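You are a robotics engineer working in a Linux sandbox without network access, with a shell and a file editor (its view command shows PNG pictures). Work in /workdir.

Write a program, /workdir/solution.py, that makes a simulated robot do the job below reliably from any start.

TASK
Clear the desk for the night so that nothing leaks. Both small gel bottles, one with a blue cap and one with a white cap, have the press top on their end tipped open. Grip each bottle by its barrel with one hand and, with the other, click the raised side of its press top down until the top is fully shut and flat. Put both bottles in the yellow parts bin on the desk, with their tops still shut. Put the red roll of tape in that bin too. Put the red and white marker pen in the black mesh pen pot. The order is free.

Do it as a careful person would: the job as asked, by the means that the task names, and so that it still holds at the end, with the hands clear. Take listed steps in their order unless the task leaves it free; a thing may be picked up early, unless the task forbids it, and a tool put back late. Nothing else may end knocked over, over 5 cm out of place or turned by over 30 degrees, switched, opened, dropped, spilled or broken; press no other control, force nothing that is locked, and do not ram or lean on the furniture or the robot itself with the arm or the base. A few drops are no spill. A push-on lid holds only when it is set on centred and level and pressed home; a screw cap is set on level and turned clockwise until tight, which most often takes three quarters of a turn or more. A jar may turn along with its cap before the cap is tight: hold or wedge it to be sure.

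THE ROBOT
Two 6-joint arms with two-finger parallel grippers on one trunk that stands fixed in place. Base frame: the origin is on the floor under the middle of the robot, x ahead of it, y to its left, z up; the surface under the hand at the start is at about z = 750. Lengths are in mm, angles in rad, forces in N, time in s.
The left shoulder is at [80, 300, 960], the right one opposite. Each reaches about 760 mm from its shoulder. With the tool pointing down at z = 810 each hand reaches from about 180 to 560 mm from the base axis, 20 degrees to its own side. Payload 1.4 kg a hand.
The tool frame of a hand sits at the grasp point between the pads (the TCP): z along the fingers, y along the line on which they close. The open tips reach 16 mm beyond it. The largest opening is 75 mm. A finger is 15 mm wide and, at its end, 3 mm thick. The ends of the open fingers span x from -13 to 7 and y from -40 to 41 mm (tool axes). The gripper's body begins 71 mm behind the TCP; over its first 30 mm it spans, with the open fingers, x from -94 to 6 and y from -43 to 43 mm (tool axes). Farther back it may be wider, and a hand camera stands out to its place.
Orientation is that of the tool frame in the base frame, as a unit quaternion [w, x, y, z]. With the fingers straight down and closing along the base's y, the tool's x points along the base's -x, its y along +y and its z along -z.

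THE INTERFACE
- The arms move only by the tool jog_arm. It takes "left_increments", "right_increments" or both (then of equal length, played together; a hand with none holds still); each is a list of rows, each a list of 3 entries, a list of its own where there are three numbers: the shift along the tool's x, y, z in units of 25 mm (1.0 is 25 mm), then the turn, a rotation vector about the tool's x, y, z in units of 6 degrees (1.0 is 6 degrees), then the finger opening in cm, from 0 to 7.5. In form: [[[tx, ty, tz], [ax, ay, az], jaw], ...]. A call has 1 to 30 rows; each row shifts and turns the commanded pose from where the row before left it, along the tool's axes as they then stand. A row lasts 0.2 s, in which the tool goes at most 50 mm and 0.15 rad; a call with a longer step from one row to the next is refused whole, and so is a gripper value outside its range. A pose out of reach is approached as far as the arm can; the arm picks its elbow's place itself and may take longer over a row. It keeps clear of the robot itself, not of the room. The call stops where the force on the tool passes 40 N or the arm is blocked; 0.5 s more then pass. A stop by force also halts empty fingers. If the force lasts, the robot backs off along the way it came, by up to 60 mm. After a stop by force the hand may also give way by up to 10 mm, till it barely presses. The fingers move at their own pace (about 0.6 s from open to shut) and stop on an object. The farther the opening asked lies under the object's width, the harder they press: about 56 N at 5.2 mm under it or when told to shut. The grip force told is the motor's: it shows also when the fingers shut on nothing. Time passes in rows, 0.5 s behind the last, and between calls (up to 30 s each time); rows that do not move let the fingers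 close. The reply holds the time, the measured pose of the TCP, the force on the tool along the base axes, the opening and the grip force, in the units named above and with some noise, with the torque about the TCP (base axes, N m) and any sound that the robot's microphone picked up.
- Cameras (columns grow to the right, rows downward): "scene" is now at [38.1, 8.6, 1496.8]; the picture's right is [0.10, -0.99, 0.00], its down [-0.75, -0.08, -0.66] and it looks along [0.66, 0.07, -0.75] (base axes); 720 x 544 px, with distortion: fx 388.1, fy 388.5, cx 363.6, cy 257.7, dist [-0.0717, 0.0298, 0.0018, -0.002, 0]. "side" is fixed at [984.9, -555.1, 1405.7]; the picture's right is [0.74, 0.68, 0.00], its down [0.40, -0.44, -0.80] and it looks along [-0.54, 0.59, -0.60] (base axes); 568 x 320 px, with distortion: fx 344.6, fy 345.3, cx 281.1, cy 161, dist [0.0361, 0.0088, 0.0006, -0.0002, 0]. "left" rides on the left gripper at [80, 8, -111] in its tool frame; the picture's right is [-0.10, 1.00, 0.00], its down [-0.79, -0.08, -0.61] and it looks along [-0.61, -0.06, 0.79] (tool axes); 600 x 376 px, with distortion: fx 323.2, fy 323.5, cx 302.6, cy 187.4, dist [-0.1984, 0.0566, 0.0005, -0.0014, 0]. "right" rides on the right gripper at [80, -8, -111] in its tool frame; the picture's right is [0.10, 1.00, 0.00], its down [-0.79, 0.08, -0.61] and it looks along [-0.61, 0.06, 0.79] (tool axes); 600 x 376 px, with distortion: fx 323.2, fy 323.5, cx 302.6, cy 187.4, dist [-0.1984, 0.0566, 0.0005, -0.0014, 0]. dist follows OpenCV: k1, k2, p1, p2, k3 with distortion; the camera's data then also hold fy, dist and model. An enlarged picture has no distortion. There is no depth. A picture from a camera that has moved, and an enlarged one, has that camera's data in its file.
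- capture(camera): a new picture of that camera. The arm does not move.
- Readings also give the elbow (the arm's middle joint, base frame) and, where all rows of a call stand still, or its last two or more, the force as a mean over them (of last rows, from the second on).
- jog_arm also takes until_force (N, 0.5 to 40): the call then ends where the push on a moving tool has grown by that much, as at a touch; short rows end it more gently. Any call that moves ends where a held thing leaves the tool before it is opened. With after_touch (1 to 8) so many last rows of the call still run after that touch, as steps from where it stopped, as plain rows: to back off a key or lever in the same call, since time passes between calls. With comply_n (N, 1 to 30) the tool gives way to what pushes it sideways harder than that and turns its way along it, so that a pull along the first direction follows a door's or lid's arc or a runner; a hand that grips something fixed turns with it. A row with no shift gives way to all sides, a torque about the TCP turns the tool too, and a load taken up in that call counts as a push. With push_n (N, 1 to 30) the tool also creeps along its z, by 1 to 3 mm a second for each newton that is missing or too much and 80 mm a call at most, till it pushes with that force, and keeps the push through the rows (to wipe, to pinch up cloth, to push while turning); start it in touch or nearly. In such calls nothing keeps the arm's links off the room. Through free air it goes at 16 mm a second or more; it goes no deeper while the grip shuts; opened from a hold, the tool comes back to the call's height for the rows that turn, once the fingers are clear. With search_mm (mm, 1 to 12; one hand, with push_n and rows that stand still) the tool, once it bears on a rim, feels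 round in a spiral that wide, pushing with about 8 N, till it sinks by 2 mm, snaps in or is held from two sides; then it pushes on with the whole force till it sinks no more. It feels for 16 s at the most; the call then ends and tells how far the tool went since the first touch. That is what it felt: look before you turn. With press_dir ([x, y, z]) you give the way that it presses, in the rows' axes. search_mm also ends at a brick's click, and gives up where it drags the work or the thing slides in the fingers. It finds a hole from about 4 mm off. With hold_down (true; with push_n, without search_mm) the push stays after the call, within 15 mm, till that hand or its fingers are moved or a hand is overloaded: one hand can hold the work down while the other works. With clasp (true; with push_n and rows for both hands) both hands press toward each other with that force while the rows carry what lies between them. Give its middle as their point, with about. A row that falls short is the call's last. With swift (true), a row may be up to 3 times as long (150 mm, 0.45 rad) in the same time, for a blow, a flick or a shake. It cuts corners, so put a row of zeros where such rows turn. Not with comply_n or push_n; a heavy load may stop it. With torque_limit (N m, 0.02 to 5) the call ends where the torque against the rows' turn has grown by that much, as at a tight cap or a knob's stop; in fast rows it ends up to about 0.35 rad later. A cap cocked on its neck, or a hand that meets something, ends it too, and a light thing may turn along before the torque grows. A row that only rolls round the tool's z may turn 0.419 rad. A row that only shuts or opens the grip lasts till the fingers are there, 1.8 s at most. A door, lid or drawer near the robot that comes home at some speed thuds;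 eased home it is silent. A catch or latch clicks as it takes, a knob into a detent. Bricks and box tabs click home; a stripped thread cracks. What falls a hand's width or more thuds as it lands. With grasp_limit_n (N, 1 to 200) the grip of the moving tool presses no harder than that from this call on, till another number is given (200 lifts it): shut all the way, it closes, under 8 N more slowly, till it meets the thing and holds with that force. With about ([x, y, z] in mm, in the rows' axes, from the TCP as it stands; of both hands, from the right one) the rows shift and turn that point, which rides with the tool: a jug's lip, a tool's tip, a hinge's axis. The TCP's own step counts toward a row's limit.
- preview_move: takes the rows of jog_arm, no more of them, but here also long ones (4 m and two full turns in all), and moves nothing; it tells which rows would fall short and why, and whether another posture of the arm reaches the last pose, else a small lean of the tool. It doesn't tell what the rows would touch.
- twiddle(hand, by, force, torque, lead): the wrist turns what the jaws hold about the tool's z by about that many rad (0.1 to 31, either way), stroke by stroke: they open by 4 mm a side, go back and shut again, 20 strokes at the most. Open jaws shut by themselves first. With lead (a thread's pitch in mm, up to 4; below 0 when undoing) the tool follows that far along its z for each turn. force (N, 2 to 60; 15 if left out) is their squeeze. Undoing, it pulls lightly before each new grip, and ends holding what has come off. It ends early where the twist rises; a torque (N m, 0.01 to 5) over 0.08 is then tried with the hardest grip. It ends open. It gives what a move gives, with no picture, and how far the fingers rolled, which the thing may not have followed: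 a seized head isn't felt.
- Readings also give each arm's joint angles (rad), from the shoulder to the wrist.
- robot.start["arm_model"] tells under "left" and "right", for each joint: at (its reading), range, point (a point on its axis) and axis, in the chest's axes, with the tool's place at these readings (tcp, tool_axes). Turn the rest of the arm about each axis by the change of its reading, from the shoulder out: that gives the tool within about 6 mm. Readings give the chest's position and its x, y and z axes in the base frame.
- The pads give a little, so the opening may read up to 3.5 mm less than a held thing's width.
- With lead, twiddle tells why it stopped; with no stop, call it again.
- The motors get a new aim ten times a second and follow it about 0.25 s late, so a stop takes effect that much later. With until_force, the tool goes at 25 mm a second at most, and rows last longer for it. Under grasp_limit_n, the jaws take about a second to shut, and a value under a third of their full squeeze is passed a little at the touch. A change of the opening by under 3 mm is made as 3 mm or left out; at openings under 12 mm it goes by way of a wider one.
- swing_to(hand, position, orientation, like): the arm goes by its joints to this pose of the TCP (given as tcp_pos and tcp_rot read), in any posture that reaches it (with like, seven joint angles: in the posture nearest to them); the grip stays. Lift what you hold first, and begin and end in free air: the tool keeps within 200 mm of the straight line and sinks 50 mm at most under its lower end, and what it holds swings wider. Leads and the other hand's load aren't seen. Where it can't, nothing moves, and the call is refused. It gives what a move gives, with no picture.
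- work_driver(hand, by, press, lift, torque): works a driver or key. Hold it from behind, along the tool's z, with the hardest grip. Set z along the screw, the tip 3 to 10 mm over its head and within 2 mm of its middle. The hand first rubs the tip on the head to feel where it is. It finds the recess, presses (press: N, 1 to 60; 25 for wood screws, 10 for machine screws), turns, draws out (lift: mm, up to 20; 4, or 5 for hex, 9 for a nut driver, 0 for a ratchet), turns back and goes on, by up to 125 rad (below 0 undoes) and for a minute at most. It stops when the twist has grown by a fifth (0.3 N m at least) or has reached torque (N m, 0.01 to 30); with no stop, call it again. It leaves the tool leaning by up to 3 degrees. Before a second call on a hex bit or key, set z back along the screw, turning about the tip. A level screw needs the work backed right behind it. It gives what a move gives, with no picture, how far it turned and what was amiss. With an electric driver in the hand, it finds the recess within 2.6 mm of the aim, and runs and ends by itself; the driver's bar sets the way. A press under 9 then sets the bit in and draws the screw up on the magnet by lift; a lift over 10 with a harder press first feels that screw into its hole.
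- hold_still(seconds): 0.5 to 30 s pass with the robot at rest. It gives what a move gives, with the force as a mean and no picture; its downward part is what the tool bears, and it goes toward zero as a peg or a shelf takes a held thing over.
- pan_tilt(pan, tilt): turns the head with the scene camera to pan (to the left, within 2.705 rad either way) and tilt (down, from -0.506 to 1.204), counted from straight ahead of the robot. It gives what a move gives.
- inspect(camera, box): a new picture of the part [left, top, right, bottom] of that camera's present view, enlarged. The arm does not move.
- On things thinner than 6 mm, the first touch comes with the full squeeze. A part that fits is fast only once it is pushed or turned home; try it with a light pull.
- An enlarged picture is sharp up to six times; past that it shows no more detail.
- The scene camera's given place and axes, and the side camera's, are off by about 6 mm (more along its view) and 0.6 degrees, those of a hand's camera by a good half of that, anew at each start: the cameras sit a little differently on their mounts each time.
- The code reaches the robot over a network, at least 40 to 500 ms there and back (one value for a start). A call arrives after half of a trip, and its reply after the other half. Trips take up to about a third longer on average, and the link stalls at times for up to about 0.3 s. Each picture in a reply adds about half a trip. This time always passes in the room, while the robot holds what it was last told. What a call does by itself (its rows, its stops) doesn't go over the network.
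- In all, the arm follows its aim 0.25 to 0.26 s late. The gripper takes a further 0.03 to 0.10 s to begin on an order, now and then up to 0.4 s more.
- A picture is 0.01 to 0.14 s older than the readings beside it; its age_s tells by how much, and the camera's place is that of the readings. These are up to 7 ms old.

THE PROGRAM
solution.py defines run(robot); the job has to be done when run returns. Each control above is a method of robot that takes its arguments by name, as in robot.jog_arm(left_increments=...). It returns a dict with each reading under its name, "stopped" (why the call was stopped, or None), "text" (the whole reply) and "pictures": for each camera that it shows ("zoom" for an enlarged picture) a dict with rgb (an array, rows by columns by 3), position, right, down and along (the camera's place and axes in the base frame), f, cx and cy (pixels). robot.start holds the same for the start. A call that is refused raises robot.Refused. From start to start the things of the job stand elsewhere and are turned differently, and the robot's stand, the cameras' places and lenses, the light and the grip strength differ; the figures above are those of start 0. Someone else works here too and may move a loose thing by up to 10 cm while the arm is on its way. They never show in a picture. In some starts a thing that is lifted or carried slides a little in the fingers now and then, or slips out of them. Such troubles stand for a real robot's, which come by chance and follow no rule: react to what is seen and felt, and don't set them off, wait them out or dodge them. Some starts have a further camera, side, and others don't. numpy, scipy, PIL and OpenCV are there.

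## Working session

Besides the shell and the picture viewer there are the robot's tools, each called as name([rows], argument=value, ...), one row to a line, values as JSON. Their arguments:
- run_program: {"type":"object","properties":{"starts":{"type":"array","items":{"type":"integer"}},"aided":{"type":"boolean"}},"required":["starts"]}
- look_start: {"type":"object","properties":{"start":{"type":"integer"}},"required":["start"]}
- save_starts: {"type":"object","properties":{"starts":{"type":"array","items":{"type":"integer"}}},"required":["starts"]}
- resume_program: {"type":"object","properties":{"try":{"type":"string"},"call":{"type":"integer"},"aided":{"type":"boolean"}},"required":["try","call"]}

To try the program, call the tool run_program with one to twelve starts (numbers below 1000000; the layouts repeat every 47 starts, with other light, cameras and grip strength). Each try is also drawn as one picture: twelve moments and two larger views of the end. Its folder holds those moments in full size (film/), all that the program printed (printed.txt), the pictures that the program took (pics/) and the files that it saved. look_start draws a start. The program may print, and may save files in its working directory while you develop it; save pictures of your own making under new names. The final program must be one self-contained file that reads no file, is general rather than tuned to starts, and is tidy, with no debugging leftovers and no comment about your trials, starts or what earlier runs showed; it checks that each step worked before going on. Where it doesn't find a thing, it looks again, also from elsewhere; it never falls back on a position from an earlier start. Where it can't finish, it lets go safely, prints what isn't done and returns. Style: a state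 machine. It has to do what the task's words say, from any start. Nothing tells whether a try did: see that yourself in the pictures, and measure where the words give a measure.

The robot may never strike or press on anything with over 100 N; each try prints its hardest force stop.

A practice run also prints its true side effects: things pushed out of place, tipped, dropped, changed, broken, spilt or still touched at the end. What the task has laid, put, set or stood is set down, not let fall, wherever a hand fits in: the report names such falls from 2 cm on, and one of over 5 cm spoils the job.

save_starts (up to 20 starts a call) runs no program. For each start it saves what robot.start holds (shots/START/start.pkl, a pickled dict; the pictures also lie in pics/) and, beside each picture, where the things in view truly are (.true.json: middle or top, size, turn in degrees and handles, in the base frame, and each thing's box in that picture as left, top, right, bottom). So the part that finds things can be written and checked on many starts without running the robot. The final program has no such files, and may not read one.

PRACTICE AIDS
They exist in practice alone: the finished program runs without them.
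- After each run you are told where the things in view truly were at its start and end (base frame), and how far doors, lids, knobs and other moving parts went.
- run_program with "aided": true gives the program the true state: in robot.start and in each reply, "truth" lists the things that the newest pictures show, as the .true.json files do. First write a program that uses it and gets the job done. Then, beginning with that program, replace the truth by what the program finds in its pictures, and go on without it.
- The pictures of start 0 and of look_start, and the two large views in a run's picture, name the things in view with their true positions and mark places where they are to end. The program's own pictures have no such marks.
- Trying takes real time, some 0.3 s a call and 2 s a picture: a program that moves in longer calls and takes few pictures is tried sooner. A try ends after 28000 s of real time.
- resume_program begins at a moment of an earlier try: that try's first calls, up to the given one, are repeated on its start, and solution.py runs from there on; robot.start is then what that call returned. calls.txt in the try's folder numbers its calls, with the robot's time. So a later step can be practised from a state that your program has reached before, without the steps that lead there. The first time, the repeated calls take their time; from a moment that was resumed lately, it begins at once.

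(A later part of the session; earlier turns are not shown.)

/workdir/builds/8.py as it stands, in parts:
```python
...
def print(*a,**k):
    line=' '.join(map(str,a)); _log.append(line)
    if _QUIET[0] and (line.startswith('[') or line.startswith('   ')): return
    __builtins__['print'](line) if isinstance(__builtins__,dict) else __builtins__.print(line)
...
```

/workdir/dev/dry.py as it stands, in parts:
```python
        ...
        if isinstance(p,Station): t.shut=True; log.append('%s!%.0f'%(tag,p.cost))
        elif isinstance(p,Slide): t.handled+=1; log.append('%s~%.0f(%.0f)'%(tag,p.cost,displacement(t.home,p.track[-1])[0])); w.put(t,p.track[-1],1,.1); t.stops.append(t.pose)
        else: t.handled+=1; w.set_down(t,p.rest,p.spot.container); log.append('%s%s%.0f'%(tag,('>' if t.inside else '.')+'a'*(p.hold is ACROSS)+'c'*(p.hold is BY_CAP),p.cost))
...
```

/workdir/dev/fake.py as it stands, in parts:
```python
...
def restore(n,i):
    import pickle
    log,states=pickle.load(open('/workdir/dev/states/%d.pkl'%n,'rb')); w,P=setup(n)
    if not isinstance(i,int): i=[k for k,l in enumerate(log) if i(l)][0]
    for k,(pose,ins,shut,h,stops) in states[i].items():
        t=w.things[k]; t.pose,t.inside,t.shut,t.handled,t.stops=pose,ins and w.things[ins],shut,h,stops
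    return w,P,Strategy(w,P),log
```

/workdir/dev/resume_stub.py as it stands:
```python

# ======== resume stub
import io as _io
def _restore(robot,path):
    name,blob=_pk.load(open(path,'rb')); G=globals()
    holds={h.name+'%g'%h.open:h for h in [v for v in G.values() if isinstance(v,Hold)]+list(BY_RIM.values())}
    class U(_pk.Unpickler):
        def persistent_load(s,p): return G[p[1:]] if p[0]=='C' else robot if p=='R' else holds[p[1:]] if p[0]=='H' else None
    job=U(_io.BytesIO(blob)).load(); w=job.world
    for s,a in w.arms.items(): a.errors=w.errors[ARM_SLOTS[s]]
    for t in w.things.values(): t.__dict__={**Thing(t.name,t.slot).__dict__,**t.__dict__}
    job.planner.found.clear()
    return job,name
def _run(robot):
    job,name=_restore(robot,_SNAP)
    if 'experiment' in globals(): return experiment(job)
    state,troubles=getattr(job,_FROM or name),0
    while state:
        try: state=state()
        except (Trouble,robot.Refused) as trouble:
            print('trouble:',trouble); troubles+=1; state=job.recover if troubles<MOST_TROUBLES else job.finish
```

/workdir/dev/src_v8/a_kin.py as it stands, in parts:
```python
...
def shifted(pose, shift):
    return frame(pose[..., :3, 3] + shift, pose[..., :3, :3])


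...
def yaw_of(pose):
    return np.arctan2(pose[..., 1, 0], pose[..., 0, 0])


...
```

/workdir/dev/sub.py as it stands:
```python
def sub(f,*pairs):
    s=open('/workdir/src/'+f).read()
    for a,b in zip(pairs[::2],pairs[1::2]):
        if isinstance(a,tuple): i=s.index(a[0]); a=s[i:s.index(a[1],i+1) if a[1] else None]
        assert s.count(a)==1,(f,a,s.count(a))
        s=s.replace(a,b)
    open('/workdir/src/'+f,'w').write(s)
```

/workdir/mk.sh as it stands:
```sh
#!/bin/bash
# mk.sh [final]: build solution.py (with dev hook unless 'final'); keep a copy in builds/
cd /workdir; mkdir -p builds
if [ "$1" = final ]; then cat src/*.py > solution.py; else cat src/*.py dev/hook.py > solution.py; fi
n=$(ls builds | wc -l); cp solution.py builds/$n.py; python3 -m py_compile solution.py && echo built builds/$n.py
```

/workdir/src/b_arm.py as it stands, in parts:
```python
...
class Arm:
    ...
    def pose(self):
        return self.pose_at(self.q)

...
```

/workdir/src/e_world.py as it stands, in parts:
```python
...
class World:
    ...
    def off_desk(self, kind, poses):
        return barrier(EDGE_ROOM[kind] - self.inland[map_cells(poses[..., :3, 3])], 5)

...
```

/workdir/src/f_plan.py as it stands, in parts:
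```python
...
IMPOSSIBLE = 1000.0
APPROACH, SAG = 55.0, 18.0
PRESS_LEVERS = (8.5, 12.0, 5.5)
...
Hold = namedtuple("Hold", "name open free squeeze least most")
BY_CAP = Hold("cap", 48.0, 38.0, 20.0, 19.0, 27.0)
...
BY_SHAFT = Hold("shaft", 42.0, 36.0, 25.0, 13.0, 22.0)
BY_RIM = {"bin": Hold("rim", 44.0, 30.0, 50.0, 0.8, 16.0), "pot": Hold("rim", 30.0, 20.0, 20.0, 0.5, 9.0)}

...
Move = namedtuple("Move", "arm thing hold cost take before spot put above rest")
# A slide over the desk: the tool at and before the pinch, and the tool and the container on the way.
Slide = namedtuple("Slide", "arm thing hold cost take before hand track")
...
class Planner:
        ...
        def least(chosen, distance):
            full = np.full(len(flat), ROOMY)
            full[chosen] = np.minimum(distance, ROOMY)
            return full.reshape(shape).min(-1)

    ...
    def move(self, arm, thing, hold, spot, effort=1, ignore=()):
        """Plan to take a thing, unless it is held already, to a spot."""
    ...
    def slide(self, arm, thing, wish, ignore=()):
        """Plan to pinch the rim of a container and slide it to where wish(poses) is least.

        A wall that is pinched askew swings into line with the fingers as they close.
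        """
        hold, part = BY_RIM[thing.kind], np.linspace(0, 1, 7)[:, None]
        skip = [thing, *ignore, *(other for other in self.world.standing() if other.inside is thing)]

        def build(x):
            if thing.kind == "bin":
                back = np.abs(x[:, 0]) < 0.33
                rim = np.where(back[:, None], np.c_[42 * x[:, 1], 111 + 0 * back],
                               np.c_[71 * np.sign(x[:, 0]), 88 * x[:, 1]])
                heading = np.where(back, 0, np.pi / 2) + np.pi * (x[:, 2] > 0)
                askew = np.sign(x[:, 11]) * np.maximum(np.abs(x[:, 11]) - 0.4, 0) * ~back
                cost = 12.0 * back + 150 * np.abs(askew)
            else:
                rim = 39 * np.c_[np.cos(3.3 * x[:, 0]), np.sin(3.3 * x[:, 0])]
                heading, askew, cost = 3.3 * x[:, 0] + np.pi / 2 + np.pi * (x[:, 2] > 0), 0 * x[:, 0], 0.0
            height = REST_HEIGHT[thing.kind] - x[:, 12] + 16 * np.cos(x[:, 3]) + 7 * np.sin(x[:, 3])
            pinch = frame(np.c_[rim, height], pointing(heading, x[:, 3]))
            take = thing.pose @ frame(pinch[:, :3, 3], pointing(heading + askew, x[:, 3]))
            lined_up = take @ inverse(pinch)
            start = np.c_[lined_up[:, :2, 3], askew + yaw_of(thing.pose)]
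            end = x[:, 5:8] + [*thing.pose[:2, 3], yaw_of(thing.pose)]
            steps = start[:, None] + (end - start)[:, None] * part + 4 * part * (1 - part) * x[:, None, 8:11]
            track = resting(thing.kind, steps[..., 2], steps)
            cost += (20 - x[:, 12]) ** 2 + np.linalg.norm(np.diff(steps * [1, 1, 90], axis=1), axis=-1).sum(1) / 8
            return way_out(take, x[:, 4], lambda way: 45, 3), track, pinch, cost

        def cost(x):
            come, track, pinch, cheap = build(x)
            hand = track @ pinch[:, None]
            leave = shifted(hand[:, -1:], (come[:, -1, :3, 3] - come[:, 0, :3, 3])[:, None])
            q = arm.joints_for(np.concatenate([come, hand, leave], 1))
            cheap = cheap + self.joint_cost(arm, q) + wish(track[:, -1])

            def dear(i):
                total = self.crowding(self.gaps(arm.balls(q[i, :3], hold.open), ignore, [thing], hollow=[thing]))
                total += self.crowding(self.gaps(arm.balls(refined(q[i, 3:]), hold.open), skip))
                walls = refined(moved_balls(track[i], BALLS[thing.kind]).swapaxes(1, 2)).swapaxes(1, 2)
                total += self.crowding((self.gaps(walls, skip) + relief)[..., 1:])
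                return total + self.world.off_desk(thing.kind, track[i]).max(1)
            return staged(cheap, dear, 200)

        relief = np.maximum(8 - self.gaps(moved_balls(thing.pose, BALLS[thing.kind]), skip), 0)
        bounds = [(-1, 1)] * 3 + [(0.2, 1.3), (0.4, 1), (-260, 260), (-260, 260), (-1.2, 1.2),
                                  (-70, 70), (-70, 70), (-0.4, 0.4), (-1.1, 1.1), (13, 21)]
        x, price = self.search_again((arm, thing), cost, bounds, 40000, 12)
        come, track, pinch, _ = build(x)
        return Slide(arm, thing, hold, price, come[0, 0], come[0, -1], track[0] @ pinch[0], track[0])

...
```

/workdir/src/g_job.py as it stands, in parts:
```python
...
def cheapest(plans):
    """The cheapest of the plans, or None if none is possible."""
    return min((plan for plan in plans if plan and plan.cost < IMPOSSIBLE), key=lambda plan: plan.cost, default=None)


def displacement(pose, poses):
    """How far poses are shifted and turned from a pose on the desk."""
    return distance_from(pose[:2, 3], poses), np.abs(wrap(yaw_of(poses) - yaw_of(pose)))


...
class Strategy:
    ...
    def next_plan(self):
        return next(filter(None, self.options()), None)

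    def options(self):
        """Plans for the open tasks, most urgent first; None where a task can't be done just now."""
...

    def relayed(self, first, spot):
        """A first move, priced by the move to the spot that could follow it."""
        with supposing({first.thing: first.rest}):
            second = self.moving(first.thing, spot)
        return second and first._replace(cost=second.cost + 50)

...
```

```bash
cd /workdir; export OMP_NUM_THREADS=1; python3 - <<'E'
exec(open('/workdir/dev/sub.py').read())
sub('f_plan.py','''BY_RIM = {"bin": Hold("rim", 44.0, 30.0, 50.0, 0.8, 16.0), "pot": Hold("rim", 30.0, 20.0, 20.0, 0.5, 9.0)}''',
'''PINCHES = {"bin": Hold("rim", 44.0, 30.0, 50.0, 0.8, 16.0), "pot": Hold("rim", 30.0, 20.0, 20.0, 0.5, 9.0),
           "bottle": BY_CAP}''',
'APPROACH, SAG = 55.0, 18.0','APPROACH, SAG, SKIM = 55.0, 18.0, 9.0',
'and the tool and the container on the way.','and the tool and the thing on the way.',
'''        """Plan to pinch the rim of a container and slide it to where wish(poses) is least.

        A wall that is pinched askew swings into line with the fingers as they close.
        """
        hold, part = BY_RIM[thing.kind], np.linspace(0, 1, 7)[:, None]''',
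'''        """Plan to pinch a container's rim or a bottle's cap, and slide it to where wish(poses) is least.

        A wall that is pinched askew swings into line with the fingers as they close. A bottle skims the desk.
        """
        hold, part = PINCHES[thing.kind], np.linspace(0, 1, 7)[:, None]
        lift = SKIM * (hold is BY_CAP) * (part % 1 > 0) * UP''',
'rim = 39 * np.c_[','rim = 39 * (hold is not BY_CAP) * np.c_[',
'''            height = REST_HEIGHT[thing.kind] - x[:, 12] + 16 * np.cos(x[:, 3]) + 7 * np.sin(x[:, 3])''',
'''            top = CAP_TOP - 2 if hold is BY_CAP else REST_HEIGHT[thing.kind]
            height = top - x[:, 12] + 16 * np.cos(x[:, 3]) + 7 * np.sin(x[:, 3])''',
'            hand = track @ pinch[:, None]\n','            hand = shifted(track @ pinch[:, None], lift)\n',
'''        bounds = [(-1, 1)] * 3 + [(0.2, 1.3), (0.4, 1), (-260, 260), (-260, 260), (-1.2, 1.2),''',
'''        turn = 2.4 if hold is BY_CAP else 1.2
        bounds = [(-1, 1)] * 3 + [(0.2, 1.3), (0.4, 1), (-260, 260), (-260, 260), (-turn, turn),''',
'come[0, -1], track[0] @ pinch[0], track[0])','come[0, -1], shifted(track[0] @ pinch[0], lift), track[0])')
sub('g_job.py','''        return next(filter(None, self.options()), None)
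''','''        plan = next(filter(None, self.options()), None)
        by_cap = isinstance(plan, Move) and plan.hold is BY_CAP and not (plan.thing.held or plan.thing.lying)
        if by_cap and not (plan.spot.container or plan.thing.inside) and plan.thing.handled < 2:
            return self.skimming(plan) or plan
        return plan
''','''    def relayed(self''','''    def skimming(self, move):
        """A bottle may drop from a grip on its cap, so it is rather slid toward its new place than carried."""
        def wish(poses):
            shift, turn = displacement(move.rest, poses)
            return 0.6 * shift + 40 * turn
        return cheapest(self.planner.slide(arm, move.thing, wish) for arm in self.arms)

    def relayed(self''')
E
sed -i 's/BY_RIM/PINCHES/' dev/resume_stub.py; sed -i "s/displacement(t.home,p.track\[-1\])\[0\])); w.put/displacement(t.home,p.track[-1])[0])); w.put/" dev/dry.py; python3 dev/dry.py 5 13 15; tail -n +12 /tmp/dall.txt
```

```text
5 taL>69 whL.75 whR!40 whL>117 blR.c321 blL!47 blL>42 maR>45  35s
13 biL~33(163) taL>86 whL.94 whL!60 whL>49 biL~48(0) blR.c318 blR!44 biL~22(79) blL.144 blL>90 biL~61(0) maL>34  78s
15 biL~12(79) taL>91 whL!122 whL>71 biL~17(0) blR.c291 blR!26 biL~8(41) blL>64 biL~16(0) maR.83 maL>31  68s
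17 maL>116 biL~74(124) biR~130(163) taL.191 taL>101 blR.148 blR!62 blL>42 biR~80(124) biL~117(1) whL.91 whL!59 biL~27(74) biL~9(130) whL>57 biL~62(1)  158s
18 taL.153 taR>99 whL!47 whR>69 blL.48 blL!24 biR~9(55) blR>58 biR~11(0) maR>25  54s
19 maR.81 biL~118(178) taL>77 whR.63 whR!26 whL>59 blL.90 blR!25 blL>44 biL~135(2) maL>40  61s
```

```bash
cd /workdir; export OMP_NUM_THREADS=1; python3 - <<'E'
exec(open('/workdir/dev/sub.py').read())
sub('f_plan.py','self.world.off_desk(thing.kind, track[i]).max(1)','self.world.off_desk(thing.kind, track[i, 1:]).max(1)')
E
cat > dev/x8.py <<'E'
exec(open('/workdir/dev/fake.py').read())
for n in map(int,sys.argv[1:]):
    w,P,S,log=restore(n,lambda l:'.c' in l or '>c' in l)
    f=P.slide
    def g(*a,**k):
        p=f(*a,**k); print('  slide',a[0].side,round(p.cost),p.track[-1][:2,3],round(np.degrees(yaw_of(p.track[-1])))); return p
    P.slide=g; p=S.next_plan(); print(n,type(p).__name__,p.thing.pose[:2,3],round(np.degrees(yaw_of(p.thing.pose))))
E
python3 dev/x8.py 5 13 15
```

```text
5 Move [ 637. -177.] -101
  slide left 96 [461. 239.] 86
  slide right 96 [461. 239.] 86
13 Slide [721. -21.] 101
  slide left 5357 [466.5 107.7] -69
  slide right 82 [482.5 127.7] -68
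15 Slide [721. -97.] -63
```

```bash
cd /workdir; export OMP_NUM_THREADS=1; python3 dev/dry.py 5 13; tail -n +15 /tmp/dall.txt; pkill -f dev/dry.py; ./mk.sh
```

```text
5 taL>69 whL.75 whR!40 whL>117 blR~258(281) blR.88 blR!39 biL~9(55) blL>47 biL~21(0) maR>52  70s
13 biL~33(163) taL>86 whL.94 whL!60 whL>49 biL~48(0) blR~54(317) blL.71 blR!45 biL~22(86) biL~9(140) biL~9(192) blL.123 blL>72 biL~45(1) maL>37  137s
20 biL~27(116) taL>66 whL!51 whL>68 blR.99 blR!26 blL>40 biL~35(1) maR.87 maL>30  42s
21 biR~34(95) taL.128 taL>76 whR.47 whR!24 whL>111 blR.56 blR!24 biL~8(143) blL>50 biR~47(2) maL>33  82s
22 biL~21(47) taL>94 whL.54 whR!24 whL>62 biL~11(0) blR.c304 blL!40 blL>59 maL>37  60s
built builds/9.py
```

```bash
cd /workdir; export OMP_NUM_THREADS=1; cp -r src dev/src_v9; nohup nice python3 dev/dry.py $(seq 23 46) 0 1 2 3 4 7 > /tmp/dall2.txt 2>&1 &
```

```text
(no output)
```

run_program(starts=[5,6,13,17,15,22], aided=true)

```text
start 5: the program crashed; ended at 8 s after 9 calls; force stops 0; side effects: none; picture: runs/033_start5/film.png
truly, at the start (base frame, mm): hand gel bottle middle [637.0, -177.0, 794.0], turned -101.0 degrees; blue press top middle [637.0, -177.0, 850.0], turned to 20.0 degrees (shut 0.0, open 20.0); parts bin middle [657.0, 192.0, 812.0], turned -114.0 degrees; nearly empty gel bottle middle [520.0, 81.0, 794.0], turned 110.0 degrees; white press top middle [521.0, 81.0, 850.0], turned to 20.0 degrees (shut 0.0, open 20.0); insulating tape middle [305.0, 175.0, 759.0], turned -93.0 degrees; marker pen middle [586.0, -70.0, 759.0], turned 58.0 degrees; pen pot middle [430.0, 130.0, 799.0], turned -108.0 degrees; rechargeable battery middle [395.0, 436.0, 778.0], turned 140.0 degrees; rechargeable battery middle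 [420.0, 461.0, 778.0], turned 29.0 degrees; rechargeable battery middle [369.0, 461.0, 778.0], turned 103.0 degrees; battery rack middle [382.0, 474.0, 761.0], turned -45.0 degrees; rechargeable battery middle [395.0, 486.0, 778.0], turned -8.0 degrees; rechargeable battery middle [344.0, 486.0, 778.0], turned 66.0 degrees; large steel washer middle [578.0, 366.0, 752.0], turned -45.0 degrees; rechargeable battery middle [369.0, 512.0, 778.0], turned -45.0 degrees
truly, at the end (base frame, mm): hand gel bottle middle [637.0, -177.0, 794.0], turned -101.0 degrees; blue press top middle [637.0, -177.0, 850.0], turned to 20.0 degrees (shut 0.0, open 20.0); parts bin middle [657.0, 192.0, 812.0], turned -114.0 degrees; nearly empty gel bottle middle [520.0, 81.0, 794.0], turned 110.0 degrees; white press top middle [521.0, 81.0, 850.0], turned to 20.0 degrees (shut 0.0, open 20.0); insulating tape middle [305.0, 175.0, 759.0], turned -93.0 degrees; marker pen middle [586.0, -70.0, 759.0], turned 58.0 degrees; pen pot middle [430.0, 130.0, 799.0], turned -108.0 degrees; rechargeable battery middle [395.0, 436.0, 778.0], turned 140.0 degrees; rechargeable battery middle [369.0, 461.0, 778.0], turned 103.0 degrees; rechargeable battery middle [420.0, 461.0, 778.0], turned 29.0 degrees; rechargeable battery middle [395.0, 486.0, 778.0], turned -8.0 degrees; rechargeable battery middle [344.0, 486.0, 778.0], turned 66.0 degrees; rechargeable battery middle [369.0, 512.0, 778.0], turned -45.0 degrees; battery rack middle [382.0, 474.0, 761.0], turned -45.0 degrees; test button middle [477.0, 527.0, 786.0], slid to -0.0 (shut 0.0, open 2.0)
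truly, parts that move: blue press top turns from 0 (shut) to 20 (open) degrees: 20 at the start, 20 to 20 on the way, 20 at the end; white press top turns from 0 (shut) to 20 (open) degrees: 20 at the start, 20 to 20 on the way, 20 at the end; test button slides from 0 (shut) to 2 (open) mm: -0 at the start, -0 to -0 on the way, -0 at the end
Traceback (most recent call last):
  File "solution.py", line 2459, in run
    try: _run(rec)
         ~~~~^^^^^
  File "solution.py", line 2388, in run
    state = state()
  File "solution.py", line 2445, in g
    else: s=_errs(self)+(' w%.1f'%p.arm.width if p else '')
            ~~~~~^^^^^^
  File "solution.py", line 2430, in _errs
    if t.tip: e+=',lying'
       ^^^^^
AttributeError: 'Thing' object has no attribute 'tip'

calls 9 pictures 3 clock 8.3
Traceback (most recent call last):
  File "solution.py", line 2459, in run
    try: _run(rec)
         ~~~~^^^^^
  File "solution.py", line 2388, in run
    state = state()
  File "solution.py", line 2445, in g
    else: s=_errs(self)+(' w%.1f'%p.arm.width if p else '')
            ~~~~~^^^^^^
  File "solution.py", line 2430, in _errs
    if t.tip: e+=',lying'
       ^^^^^
AttributeError: 'Thing' object has no attribute 'tip'

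start 6: the program crashed; ended at 9 s after 9 calls; force stops 0; side effects: none; picture: runs/033_start6/film.png
truly, at the start (base frame, mm): hand gel bottle middle [706.0, -83.0, 794.0], turned -97.0 degrees; blue press top middle [706.0, -83.0, 850.0], turned to 20.0 degrees (shut 0.0, open 20.0); parts bin middle [812.0, 266.0, 812.0], turned -163.0 degrees; nearly empty gel bottle middle [538.0, 155.0, 794.0], turned -129.0 degrees; white press top middle [538.0, 155.0, 850.0], turned to 20.0 degrees (shut 0.0, open 20.0); insulating tape middle [473.0, 209.0, 759.0], turned 97.0 degrees; marker pen middle [579.0, 47.0, 759.0], turned -71.0 degrees; pen pot middle [607.0, 349.0, 799.0], turned 35.0 degrees; rechargeable battery middle [395.0, 365.0, 778.0], turned 140.0 degrees; rechargeable battery middle [420.0, 390.0, 778.0], turned 29.0 degrees; rechargeable battery middle [369.0, 390.0, 778.0], turned 103.0 degrees; rechargeable battery middle [395.0, 416.0, 778.0], turned -8.0 degrees; battery rack middle [382.0, 403.0, 761.0], turned -45.0 degrees; rechargeable battery middle [344.0, 416.0, 778.0], turned 66.0 degrees; rechargeable battery middle [369.0, 441.0, 778.0], turned -45.0 degrees; test button middle [477.0, 456.0, 786.0], slid to -0.0 (shut 0.0, open 2.0)
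truly, at the end (base frame, mm): hand gel bottle middle [706.0, -83.0, 794.0], turned -97.0 degrees; blue press top middle [706.0, -83.0, 850.0], turned to 20.0 degrees (shut 0.0, open 20.0); parts bin middle [812.0, 266.0, 812.0], turned -163.0 degrees; nearly empty gel bottle middle [538.0, 155.0, 794.0], turned -129.0 degrees; white press top middle [538.0, 155.0, 850.0], turned to 20.0 degrees (shut 0.0, open 20.0); insulating tape middle [473.0, 209.0, 759.0], turned 97.0 degrees; marker pen middle [579.0, 47.0, 759.0], turned -71.0 degrees; pen pot middle [607.0, 349.0, 799.0], turned 35.0 degrees; rechargeable battery middle [369.0, 390.0, 778.0], turned 103.0 degrees; rechargeable battery middle [395.0, 416.0, 778.0], turned -8.0 degrees; rechargeable battery middle [395.0, 365.0, 778.0], turned 140.0 degrees; rechargeable battery middle [344.0, 416.0, 778.0], turned 66.0 degrees; rechargeable battery middle [420.0, 390.0, 778.0], turned 29.0 degrees; rechargeable battery middle [369.0, 441.0, 778.0], turned -45.0 degrees; test button middle [477.0, 456.0, 786.0], slid to -0.0 (shut 0.0, open 2.0); battery rack middle [382.0, 403.0, 761.0], turned -45.0 degrees
truly, parts that move: blue press top turns from 0 (shut) to 20 (open) degrees: 20 at the start, 20 to 20 on the way, 20 at the end; white press top turns from 0 (shut) to 20 (open) degrees: 20 at the start, 20 to 20 on the way, 20 at the end; test button slides from 0 (shut) to 2 (open) mm: -0 at the start, -0 to -0 on the way, -0 at the end
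Traceback (most recent call last):
  File "solution.py", line 2459, in run
    try: _run(rec)
         ~~~~^^^^^
  File "solution.py", line 2388, in run
    state = state()
  File "solution.py", line 2445, in g
    else: s=_errs(self)+(' w%.1f'%p.arm.width if p else '')
            ~~~~~^^^^^^
  File "solution.py", line 2430, in _errs
    if t.tip: e+=',lying'
       ^^^^^
AttributeError: 'Thing' object has no attribute 'tip'

calls 9 pictures 3 clock 8.8
Traceback (most recent call last):
  File "solution.py", line 2459, in run
    try: _run(rec)
         ~~~~^^^^^
  File "solution.py", line 2388, in run
    state = state()
  File "solution.py", line 2445, in g
    else: s=_errs(self)+(' w%.1f'%p.arm.width if p else '')
            ~~~~~^^^^^^
  File "solution.py", line 2430, in _errs
    if t.tip: e+=',lying'
       ^^^^^
AttributeError: 'Thing' object has no attribute 'tip'

start 13: the program crashed; ended at 9 s after 9 calls; force stops 0; side effects: none; picture: runs/033_start13/film.png
truly, at the start (base frame, mm): hand gel bottle middle [721.0, -21.0, 794.0], turned 101.0 degrees; blue press top middle [721.0, -21.0, 850.0], turned to 20.0 degrees (shut 0.0, open 20.0); parts bin middle [800.0, 279.0, 812.0], turned 116.0 degrees; nearly empty gel bottle middle [552.0, 69.0, 794.0], turned 128.0 degrees; white press top middle [552.0, 69.0, 850.0], turned to 20.0 degrees (shut 0.0, open 20.0); insulating tape middle [429.0, 272.0, 759.0], turned 79.0 degrees; marker pen middle [655.0, -33.0, 759.0], turned -43.0 degrees; pen pot middle [549.0, 391.0, 799.0], turned -105.0 degrees; rechargeable battery middle [324.0, 436.0, 778.0], turned 140.0 degrees; rechargeable battery middle [349.0, 461.0, 778.0], turned 29.0 degrees; rechargeable battery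 middle [298.0, 461.0, 778.0], turned 103.0 degrees; rechargeable battery middle [324.0, 486.0, 778.0], turned -8.0 degrees; battery rack middle [311.0, 474.0, 761.0], turned -45.0 degrees; test button middle [407.0, 527.0, 786.0], slid to -0.0 (shut 0.0, open 2.0); battery tester middle [429.0, 549.0, 779.0], turned -45.0 degrees; battery tester lid middle [443.0, 563.0, 806.0], turned to -0.0 degrees (shut 0.0, open 125.0)
truly, at the end (base frame, mm): hand gel bottle middle [721.0, -21.0, 794.0], turned 101.0 degrees; blue press top middle [721.0, -21.0, 850.0], turned to 20.0 degrees (shut 0.0, open 20.0); parts bin middle [800.0, 279.0, 812.0], turned 116.0 degrees; nearly empty gel bottle middle [552.0, 69.0, 794.0], turned 128.0 degrees; white press top middle [552.0, 69.0, 850.0], turned to 20.0 degrees (shut 0.0, open 20.0); insulating tape middle [429.0, 272.0, 759.0], turned 79.0 degrees; marker pen middle [655.0, -33.0, 759.0], turned -43.0 degrees; pen pot middle [549.0, 391.0, 799.0], turned -105.0 degrees; rechargeable battery middle [324.0, 436.0, 778.0], turned 140.0 degrees; rechargeable battery middle [349.0, 461.0, 778.0], turned 29.0 degrees; rechargeable battery middle [298.0, 461.0, 778.0], turned 103.0 degrees; rechargeable battery middle [324.0, 486.0, 778.0], turned -8.0 degrees; test button middle [407.0, 527.0, 786.0], slid to -0.0 (shut 0.0, open 2.0); battery tester lid middle [443.0, 563.0, 806.0], turned to -0.0 degrees (shut 0.0, open 125.0); rechargeable battery middle [273.0, 486.0, 778.0], turned 66.0 degrees; rechargeable battery middle [298.0, 512.0, 778.0], turned -45.0 degrees
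truly, parts that move: blue press top turns from 0 (shut) to 20 (open) degrees: 20 at the start, 20 to 20 on the way, 20 at the end; white press top turns from 0 (shut) to 20 (open) degrees: 20 at the start, 20 to 20 on the way, 20 at the end; test button slides from 0 (shut) to 2 (open) mm: -0 at the start, -0 to -0 on the way, -0 at the end; battery tester lid turns from 0 (shut) to 125 (open) degrees: -0 at the start, -0 to -0 on the way, -0 at the end
Traceback (most recent call last):
  File "solution.py", line 2459, in run
    try: _run(rec)
         ~~~~^^^^^
  File "solution.py", line 2388, in run
    state = state()
  File "solution.py", line 2445, in g
    else: s=_errs(self)+(' w%.1f'%p.arm.width if p else '')
            ~~~~~^^^^^^
  File "solution.py", line 2430, in _errs
    if t.tip: e+=',lying'
       ^^^^^
AttributeError: 'Thing' object has no attribute 'tip'

calls 9 pictures 3 clock 8.6
Traceback (most recent call last):
  File "solution.py", line 2459, in run
    try: _run(rec)
         ~~~~^^^^^
  File "solution.py", line 2388, in run
    state = state()
  File "solution.py", line 2445, in g
    else: s=_errs(self)+(' w%.1f'%p.arm.width if p else '')
            ~~~~~^^^^^^
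  File "solution.py", line 2430, in _errs
    if t.tip: e+=',lying'
       ^^^^^
AttributeError: 'Thing' object has no attribute 'tip'

start 17: the program crashed; ended at 10 s after 9 calls; force stops 0; side effects: none; picture: runs/033_start17/film.png
truly, at the start (base frame, mm): hand gel bottle middle [614.0, -90.0, 794.0], turned 10.0 degrees; blue press top middle [615.0, -90.0, 850.0], turned to 20.0 degrees (shut 0.0, open 20.0); parts bin middle [781.0, 158.0, 812.0], turned 133.0 degrees; nearly empty gel bottle middle [553.0, 174.0, 794.0], turned -91.0 degrees; white press top middle [553.0, 174.0, 850.0], turned to 20.0 degrees (shut 0.0, open 20.0); insulating tape middle [496.0, 79.0, 759.0], turned -98.0 degrees; marker pen middle [718.0, -23.0, 759.0], turned -23.0 degrees; pen pot middle [593.0, 293.0, 799.0], turned 149.0 degrees; rechargeable battery middle [430.0, 400.0, 778.0], turned 140.0 degrees; rechargeable battery middle [404.0, 426.0, 778.0], turned 103.0 degrees; rechargeable battery middle [455.0, 426.0, 778.0], turned 29.0 degrees; rechargeable battery middle [379.0, 451.0, 778.0], turned 66.0 degrees; battery rack middle [417.0, 438.0, 761.0], turned -45.0 degrees; rechargeable battery middle [430.0, 451.0, 778.0], turned -8.0 degrees; rechargeable battery middle [404.0, 477.0, 778.0], turned -45.0 degrees; white gel bottle cap middle [553.0, 174.0, 836.0], turned -91.0 degrees
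truly, at the end (base frame, mm): hand gel bottle middle [614.0, -90.0, 794.0], turned 10.0 degrees; blue press top middle [615.0, -90.0, 850.0], turned to 20.0 degrees (shut 0.0, open 20.0); parts bin middle [781.0, 158.0, 812.0], turned 133.0 degrees; nearly empty gel bottle middle [553.0, 174.0, 794.0], turned -91.0 degrees; white press top middle [553.0, 174.0, 850.0], turned to 20.0 degrees (shut 0.0, open 20.0); insulating tape middle [496.0, 79.0, 759.0], turned -98.0 degrees; marker pen middle [718.0, -23.0, 759.0], turned -23.0 degrees; pen pot middle [593.0, 293.0, 799.0], turned 149.0 degrees; rechargeable battery middle [404.0, 426.0, 778.0], turned 103.0 degrees; rechargeable battery middle [379.0, 451.0, 778.0], turned 66.0 degrees; rechargeable battery middle [430.0, 400.0, 778.0], turned 140.0 degrees; rechargeable battery middle [430.0, 451.0, 778.0], turned -8.0 degrees; rechargeable battery middle [404.0, 477.0, 778.0], turned -45.0 degrees; rechargeable battery middle [455.0, 426.0, 778.0], turned 29.0 degrees; battery rack middle [417.0, 438.0, 761.0], turned -45.0 degrees; test button middle [513.0, 491.0, 786.0], slid to -0.0 (shut 0.0, open 2.0)
truly, parts that move: blue press top turns from 0 (shut) to 20 (open) degrees: 20 at the start, 20 to 20 on the way, 20 at the end; white press top turns from 0 (shut) to 20 (open) degrees: 20 at the start, 20 to 20 on the way, 20 at the end; test button slides from 0 (shut) to 2 (open) mm: -0 at the start, -0 to -0 on the way, -0 at the end
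Traceback (most recent call last):
  File "solution.py", line 2459, in run
    try: _run(rec)
         ~~~~^^^^^
  File "solution.py", line 2388, in run
    state = state()
  File "solution.py", line 2445, in g
    else: s=_errs(self)+(' w%.1f'%p.arm.width if p else '')
            ~~~~~^^^^^^
  File "solution.py", line 2430, in _errs
    if t.tip: e+=',lying'
       ^^^^^
AttributeError: 'Thing' object has no attribute 'tip'

calls 9 pictures 3 clock 9.2
Traceback (most recent call last):
  File "solution.py", line 2459, in run
    try: _run(rec)
         ~~~~^^^^^
  File "solution.py", line 2388, in run
    state = state()
  File "solution.py", line 2445, in g
    else: s=_errs(self)+(' w%.1f'%p.arm.width if p else '')
            ~~~~~^^^^^^
  File "solution.py", line 2430, in _errs
    if t.tip: e+=',lying'
       ^^^^^
AttributeError: 'Thing' object has no attribute 'tip'

start 15: the program crashed; ended at 10 s after 9 calls; force stops 0; side effects: none; picture: runs/033_start15/film.png
truly, at the start (base frame, mm): hand gel bottle middle [721.0, -97.0, 794.0], turned -63.0 degrees; blue press top middle [720.0, -97.0, 850.0], turned to 20.0 degrees (shut 0.0, open 20.0); parts bin middle [795.0, 243.0, 812.0], turned -49.0 degrees; nearly empty gel bottle middle [519.0, 116.0, 794.0], turned -78.0 degrees; white press top middle [519.0, 116.0, 850.0], turned to 20.0 degrees (shut 0.0, open 20.0); insulating tape middle [416.0, 168.0, 759.0], turned 129.0 degrees; marker pen middle [591.0, 20.0, 759.0], turned -103.0 degrees; pen pot middle [686.0, 379.0, 799.0], turned 52.0 degrees; rechargeable battery middle [289.0, 400.0, 778.0], turned 140.0 degrees; rechargeable battery middle [314.0, 426.0, 778.0], turned 29.0 degrees; rechargeable battery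 middle [263.0, 426.0, 778.0], turned 103.0 degrees; rechargeable battery middle [288.0, 451.0, 778.0], turned -8.0 degrees; test button middle [371.0, 491.0, 786.0], slid to -0.0 (shut 0.0, open 2.0); battery rack middle [276.0, 438.0, 761.0], turned -45.0 degrees; white gel bottle cap middle [519.0, 116.0, 836.0], turned -78.0 degrees; battery tester lid middle [407.0, 527.0, 806.0], turned to -0.0 degrees (shut 0.0, open 125.0)
truly, at the end (base frame, mm): hand gel bottle middle [721.0, -97.0, 794.0], turned -63.0 degrees; blue press top middle [720.0, -97.0, 850.0], turned to 20.0 degrees (shut 0.0, open 20.0); parts bin middle [795.0, 243.0, 812.0], turned -49.0 degrees; nearly empty gel bottle middle [519.0, 116.0, 794.0], turned -78.0 degrees; white press top middle [519.0, 116.0, 850.0], turned to 20.0 degrees (shut 0.0, open 20.0); insulating tape middle [416.0, 168.0, 759.0], turned 129.0 degrees; marker pen middle [591.0, 20.0, 759.0], turned -103.0 degrees; pen pot middle [686.0, 379.0, 799.0], turned 52.0 degrees; battery tester lid middle [407.0, 527.0, 806.0], turned to -0.0 degrees (shut 0.0, open 125.0); test button middle [371.0, 491.0, 786.0], slid to -0.0 (shut 0.0, open 2.0); rechargeable battery middle [314.0, 426.0, 778.0], turned 29.0 degrees; rechargeable battery middle [289.0, 400.0, 778.0], turned 140.0 degrees; rechargeable battery middle [288.0, 451.0, 778.0], turned -8.0 degrees; rechargeable battery middle [263.0, 426.0, 778.0], turned 103.0 degrees; battery tester middle [394.0, 514.0, 779.0], turned -45.0 degrees; rechargeable battery middle [263.0, 477.0, 778.0], turned -45.0 degrees
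truly, parts that move: blue press top turns from 0 (shut) to 20 (open) degrees: 20 at the start, 20 to 20 on the way, 20 at the end; white press top turns from 0 (shut) to 20 (open) degrees: 20 at the start, 20 to 20 on the way, 20 at the end; test button slides from 0 (shut) to 2 (open) mm: -0 at the start, -0 to -0 on the way, -0 at the end; battery tester lid turns from 0 (shut) to 125 (open) degrees: -0 at the start, -0 to -0 on the way, -0 at the end
Traceback (most recent call last):
  File "solution.py", line 2459, in run
    try: _run(rec)
         ~~~~^^^^^
  File "solution.py", line 2388, in run
    state = state()
  File "solution.py", line 2445, in g
    else: s=_errs(self)+(' w%.1f'%p.arm.width if p else '')
            ~~~~~^^^^^^
  File "solution.py", line 2430, in _errs
    if t.tip: e+=',lying'
       ^^^^^
AttributeError: 'Thing' object has no attribute 'tip'

calls 9 pictures 3 clock 9.7
Traceback (most recent call last):
  File "solution.py", line 2459, in run
    try: _run(rec)
         ~~~~^^^^^
  File "solution.py", line 2388, in run
    state = state()
  File "solution.py", line 2445, in g
    else: s=_errs(self)+(' w%.1f'%p.arm.width if p else '')
            ~~~~~^^^^^^
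  File "solution.py", line 2430, in _errs
    if t.tip: e+=',lying'
       ^^^^^
AttributeError: 'Thing' object has no attribute 'tip'

start 22: the program crashed; ended at 9 s after 9 calls; force stops 0; side effects: none; picture: runs/033_start22/film.png
truly, at the start (base frame, mm): hand gel bottle middle [687.0, -127.0, 794.0], turned 120.0 degrees; blue press top middle [687.0, -126.0, 850.0], turned to 20.0 degrees (shut 0.0, open 20.0); parts bin middle [727.0, 167.0, 812.0], turned -52.0 degrees; nearly empty gel bottle middle [545.0, 166.0, 794.0], turned 8.0 degrees; white press top middle [545.0, 166.0, 850.0], turned to 20.0 degrees (shut 0.0, open 20.0); insulating tape middle [380.0, 241.0, 759.0], turned 46.0 degrees; marker pen middle [485.0, -6.0, 759.0], turned -177.0 degrees; pen pot middle [631.0, 359.0, 799.0], turned -28.0 degrees; rechargeable battery middle [359.0, 471.0, 778.0], turned 140.0 degrees; white gel bottle cap middle [545.0, 166.0, 836.0], turned 8.0 degrees; rechargeable battery middle [385.0, 496.0, 778.0], turned 29.0 degrees; rechargeable battery middle [334.0, 496.0, 778.0], turned 103.0 degrees; battery rack middle [346.0, 509.0, 761.0], turned -45.0 degrees; rechargeable battery middle [359.0, 522.0, 778.0], turned -8.0 degrees; rechargeable battery middle [308.0, 522.0, 778.0], turned 66.0 degrees; test button middle [442.0, 562.0, 786.0], slid to -0.0 (shut 0.0, open 2.0)
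truly, at the end (base frame, mm): hand gel bottle middle [687.0, -127.0, 794.0], turned 120.0 degrees; blue press top middle [687.0, -126.0, 850.0], turned to 20.0 degrees (shut 0.0, open 20.0); parts bin middle [727.0, 167.0, 812.0], turned -52.0 degrees; nearly empty gel bottle middle [545.0, 166.0, 794.0], turned 8.0 degrees; white press top middle [545.0, 166.0, 850.0], turned to 20.0 degrees (shut 0.0, open 20.0); insulating tape middle [380.0, 241.0, 759.0], turned 46.0 degrees; marker pen middle [485.0, -6.0, 759.0], turned -177.0 degrees; pen pot middle [631.0, 359.0, 799.0], turned -28.0 degrees; rechargeable battery middle [359.0, 471.0, 778.0], turned 140.0 degrees; rechargeable battery middle [385.0, 496.0, 778.0], turned 29.0 degrees; rechargeable battery middle [334.0, 496.0, 778.0], turned 103.0 degrees; rechargeable battery middle [359.0, 522.0, 778.0], turned -8.0 degrees; rechargeable battery middle [308.0, 522.0, 778.0], turned 66.0 degrees; battery rack middle [346.0, 509.0, 761.0], turned -45.0 degrees; rechargeable battery middle [334.0, 547.0, 778.0], turned -45.0 degrees; test button middle [442.0, 562.0, 786.0], slid to -0.0 (shut 0.0, open 2.0)
truly, parts that move: blue press top turns from 0 (shut) to 20 (open) degrees: 20 at the start, 20 to 20 on the way, 20 at the end; white press top turns from 0 (shut) to 20 (open) degrees: 20 at the start, 20 to 20 on the way, 20 at the end; test button slides from 0 (shut) to 2 (open) mm: -0 at the start, -0 to -0 on the way, -0 at the end; battery tester lid turns from 0 (shut) to 125 (open) degrees: -0 at the start, -0 to -0 on the way, -0 at the end
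Traceback (most recent call last):
  File "solution.py", line 2459, in run
    try: _run(rec)
         ~~~~^^^^^
  File "solution.py", line 2388, in run
    state = state()
  File "solution.py", line 2445, in g
    else: s=_errs(self)+(' w%.1f'%p.arm.width if p else '')
            ~~~~~^^^^^^
  File "solution.py", line 2430, in _errs
    if t.tip: e+=',lying'
       ^^^^^
AttributeError: 'Thing' object has no attribute 'tip'

calls 9 pictures 3 clock 9.1
Traceback (most recent call last):
  File "solution.py", line 2459, in run
    try: _run(rec)
         ~~~~^^^^^
  File "solution.py", line 2388, in run
    state = state()
  File "solution.py", line 2445, in g
    else: s=_errs(self)+(' w%.1f'%p.arm.width if p else '')
            ~~~~~^^^^^^
  File "solution.py", line 2430, in _errs
    if t.tip: e+=',lying'
       ^^^^^
AttributeError: 'Thing' object has no attribute 'tip'
```

```bash
cd /workdir; export OMP_NUM_THREADS=1; sed -i 's/if t.tip:/if t.lying:/' dev/hook.py; grep -n "\.tip\b" dev/hook.py dev/resume_stub.py src/*.py; cat > dev/names.py <<'E'
# attributes and global names used but never defined; names defined but never used
import ast,sys,builtins,re
src=open(sys.argv[1]).read(); t=ast.parse(src); N=list(ast.walk(t))
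stored={n.id for n in N if isinstance(n,ast.Name) and not isinstance(n.ctx,ast.Load)}|{n.arg for n in N if isinstance(n,ast.arg)}|{n.name for n in N if isinstance(n,(ast.FunctionDef,ast.ClassDef,ast.ExceptHandler))}|{(n.asname or n.name).split('.')[0] for n in N if isinstance(n,ast.alias)}
loaded={n.id for n in N if isinstance(n,ast.Name) and isinstance(n.ctx,ast.Load)}
print('undefined:',loaded-stored-set(dir(builtins)))
astore={n.attr for n in N if isinstance(n,ast.Attribute) and not isinstance(n.ctx,ast.Load)}|{n.name for n in N if isinstance(n,ast.FunctionDef)}
for n in N:
    if isinstance(n,ast.Call) and getattr(n.func,'id','')=='namedtuple': astore|=set(n.args[1].value.split())
aload={n.attr for n in N if isinstance(n,ast.Attribute) and isinstance(n.ctx,ast.Load)}
import numpy as np,cv2,math,copy,time,pickle,traceback
from scipy.spatial.transform import Rotation
from scipy.spatial import cKDTree
known=set()
for m in (np,np.ndarray,np.linalg,np.random,np.random.Generator,np.lib,np.lib.stride_tricks,np.multiply,cv2,math,copy,dict,list,set,str,Rotation,cKDTree,time,pickle,traceback): known|=set(dir(m))
print('unknown attributes:',aload-astore-known)
print('unused:',sorted(x for x in (stored|astore)-loaded-aload if x and not x.startswith('_')))
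print('long lines:',[i+1 for i,l in enumerate(src.split('\n')) if len(l)>120][:40])
E
./mk.sh; python3 dev/names.py solution.py | cut -c1-400; timeout 200 python3 dev/replay.py runs/029_start19 solution.py | tail -4 | cut -c1-200
```

```text
built builds/10.py
undefined: {'__builtins__'}
unknown attributes: {'flush', 'jog_arm', '_replace', 'write', 'inspect', 'capture', 'swing_to', 'stop', 'pan_tilt'}
unused: ['BOTTLE_HALF_HEIGHT', 'jacobian']
long lines: [638, 652, 670, 700, 734, 736, 1077, 1104, 1117, 1173, 1471, 1488, 1805, 1947, 2397, 2410, 2411, 2420, 2432, 2444, 2446, 2448]
                           ~~~~~~~~~~~~~~~~~~~~~~~~~~~~~~~~~~~~~~~~~~~~~^^^^^^^^
KeyError: 'right'

calls 29 pictures 9 clock 90.0Traceback (most recent call last):
  File "/workdir/dev/replay.py", line 38, in <module>
    if __name__=='__main__': replay(sys.argv[1],src=sys.argv[2] if len(sys.argv)>2 else None)
                             ~~~~~~^^^^^^^^^^^^^^^^^^^^^^^^^^^^^^^^^^^^^^^^^^^^^^^^^^^^^^^^^^
  File "/workdir/dev/replay.py", line 35, in replay
    try: ns['run'](Replay(d,upto))
         ~~~~~~~~~^^^^^^^^^^^^^^^^
  File "solution.py", line 2459, in run
    try: _run(rec)
         ~~~~^^^^^
  File "solution.py", line 2388, in run
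    state = state()
  File "solution.py", line 2440, in g
    try: return f(self)
                ~^^^^^^
  File "solution.py", line 2207, in approach
    if not self.all_in_place(self.picture(arm.side), thing):
                             ~~~~~~~~~~~~^^^^^^^^^^
  File "solution.py", line 1991, in picture
    return self.world.view(self.robot.capture(camera=camera)["pictures"][camera], camera)
                           ~~~~~~~~~~~~~~~~~~~~~~~~~~~~~~~~~~~~~~~~~~~~~^^^^^^^^
KeyError: 'right'
```

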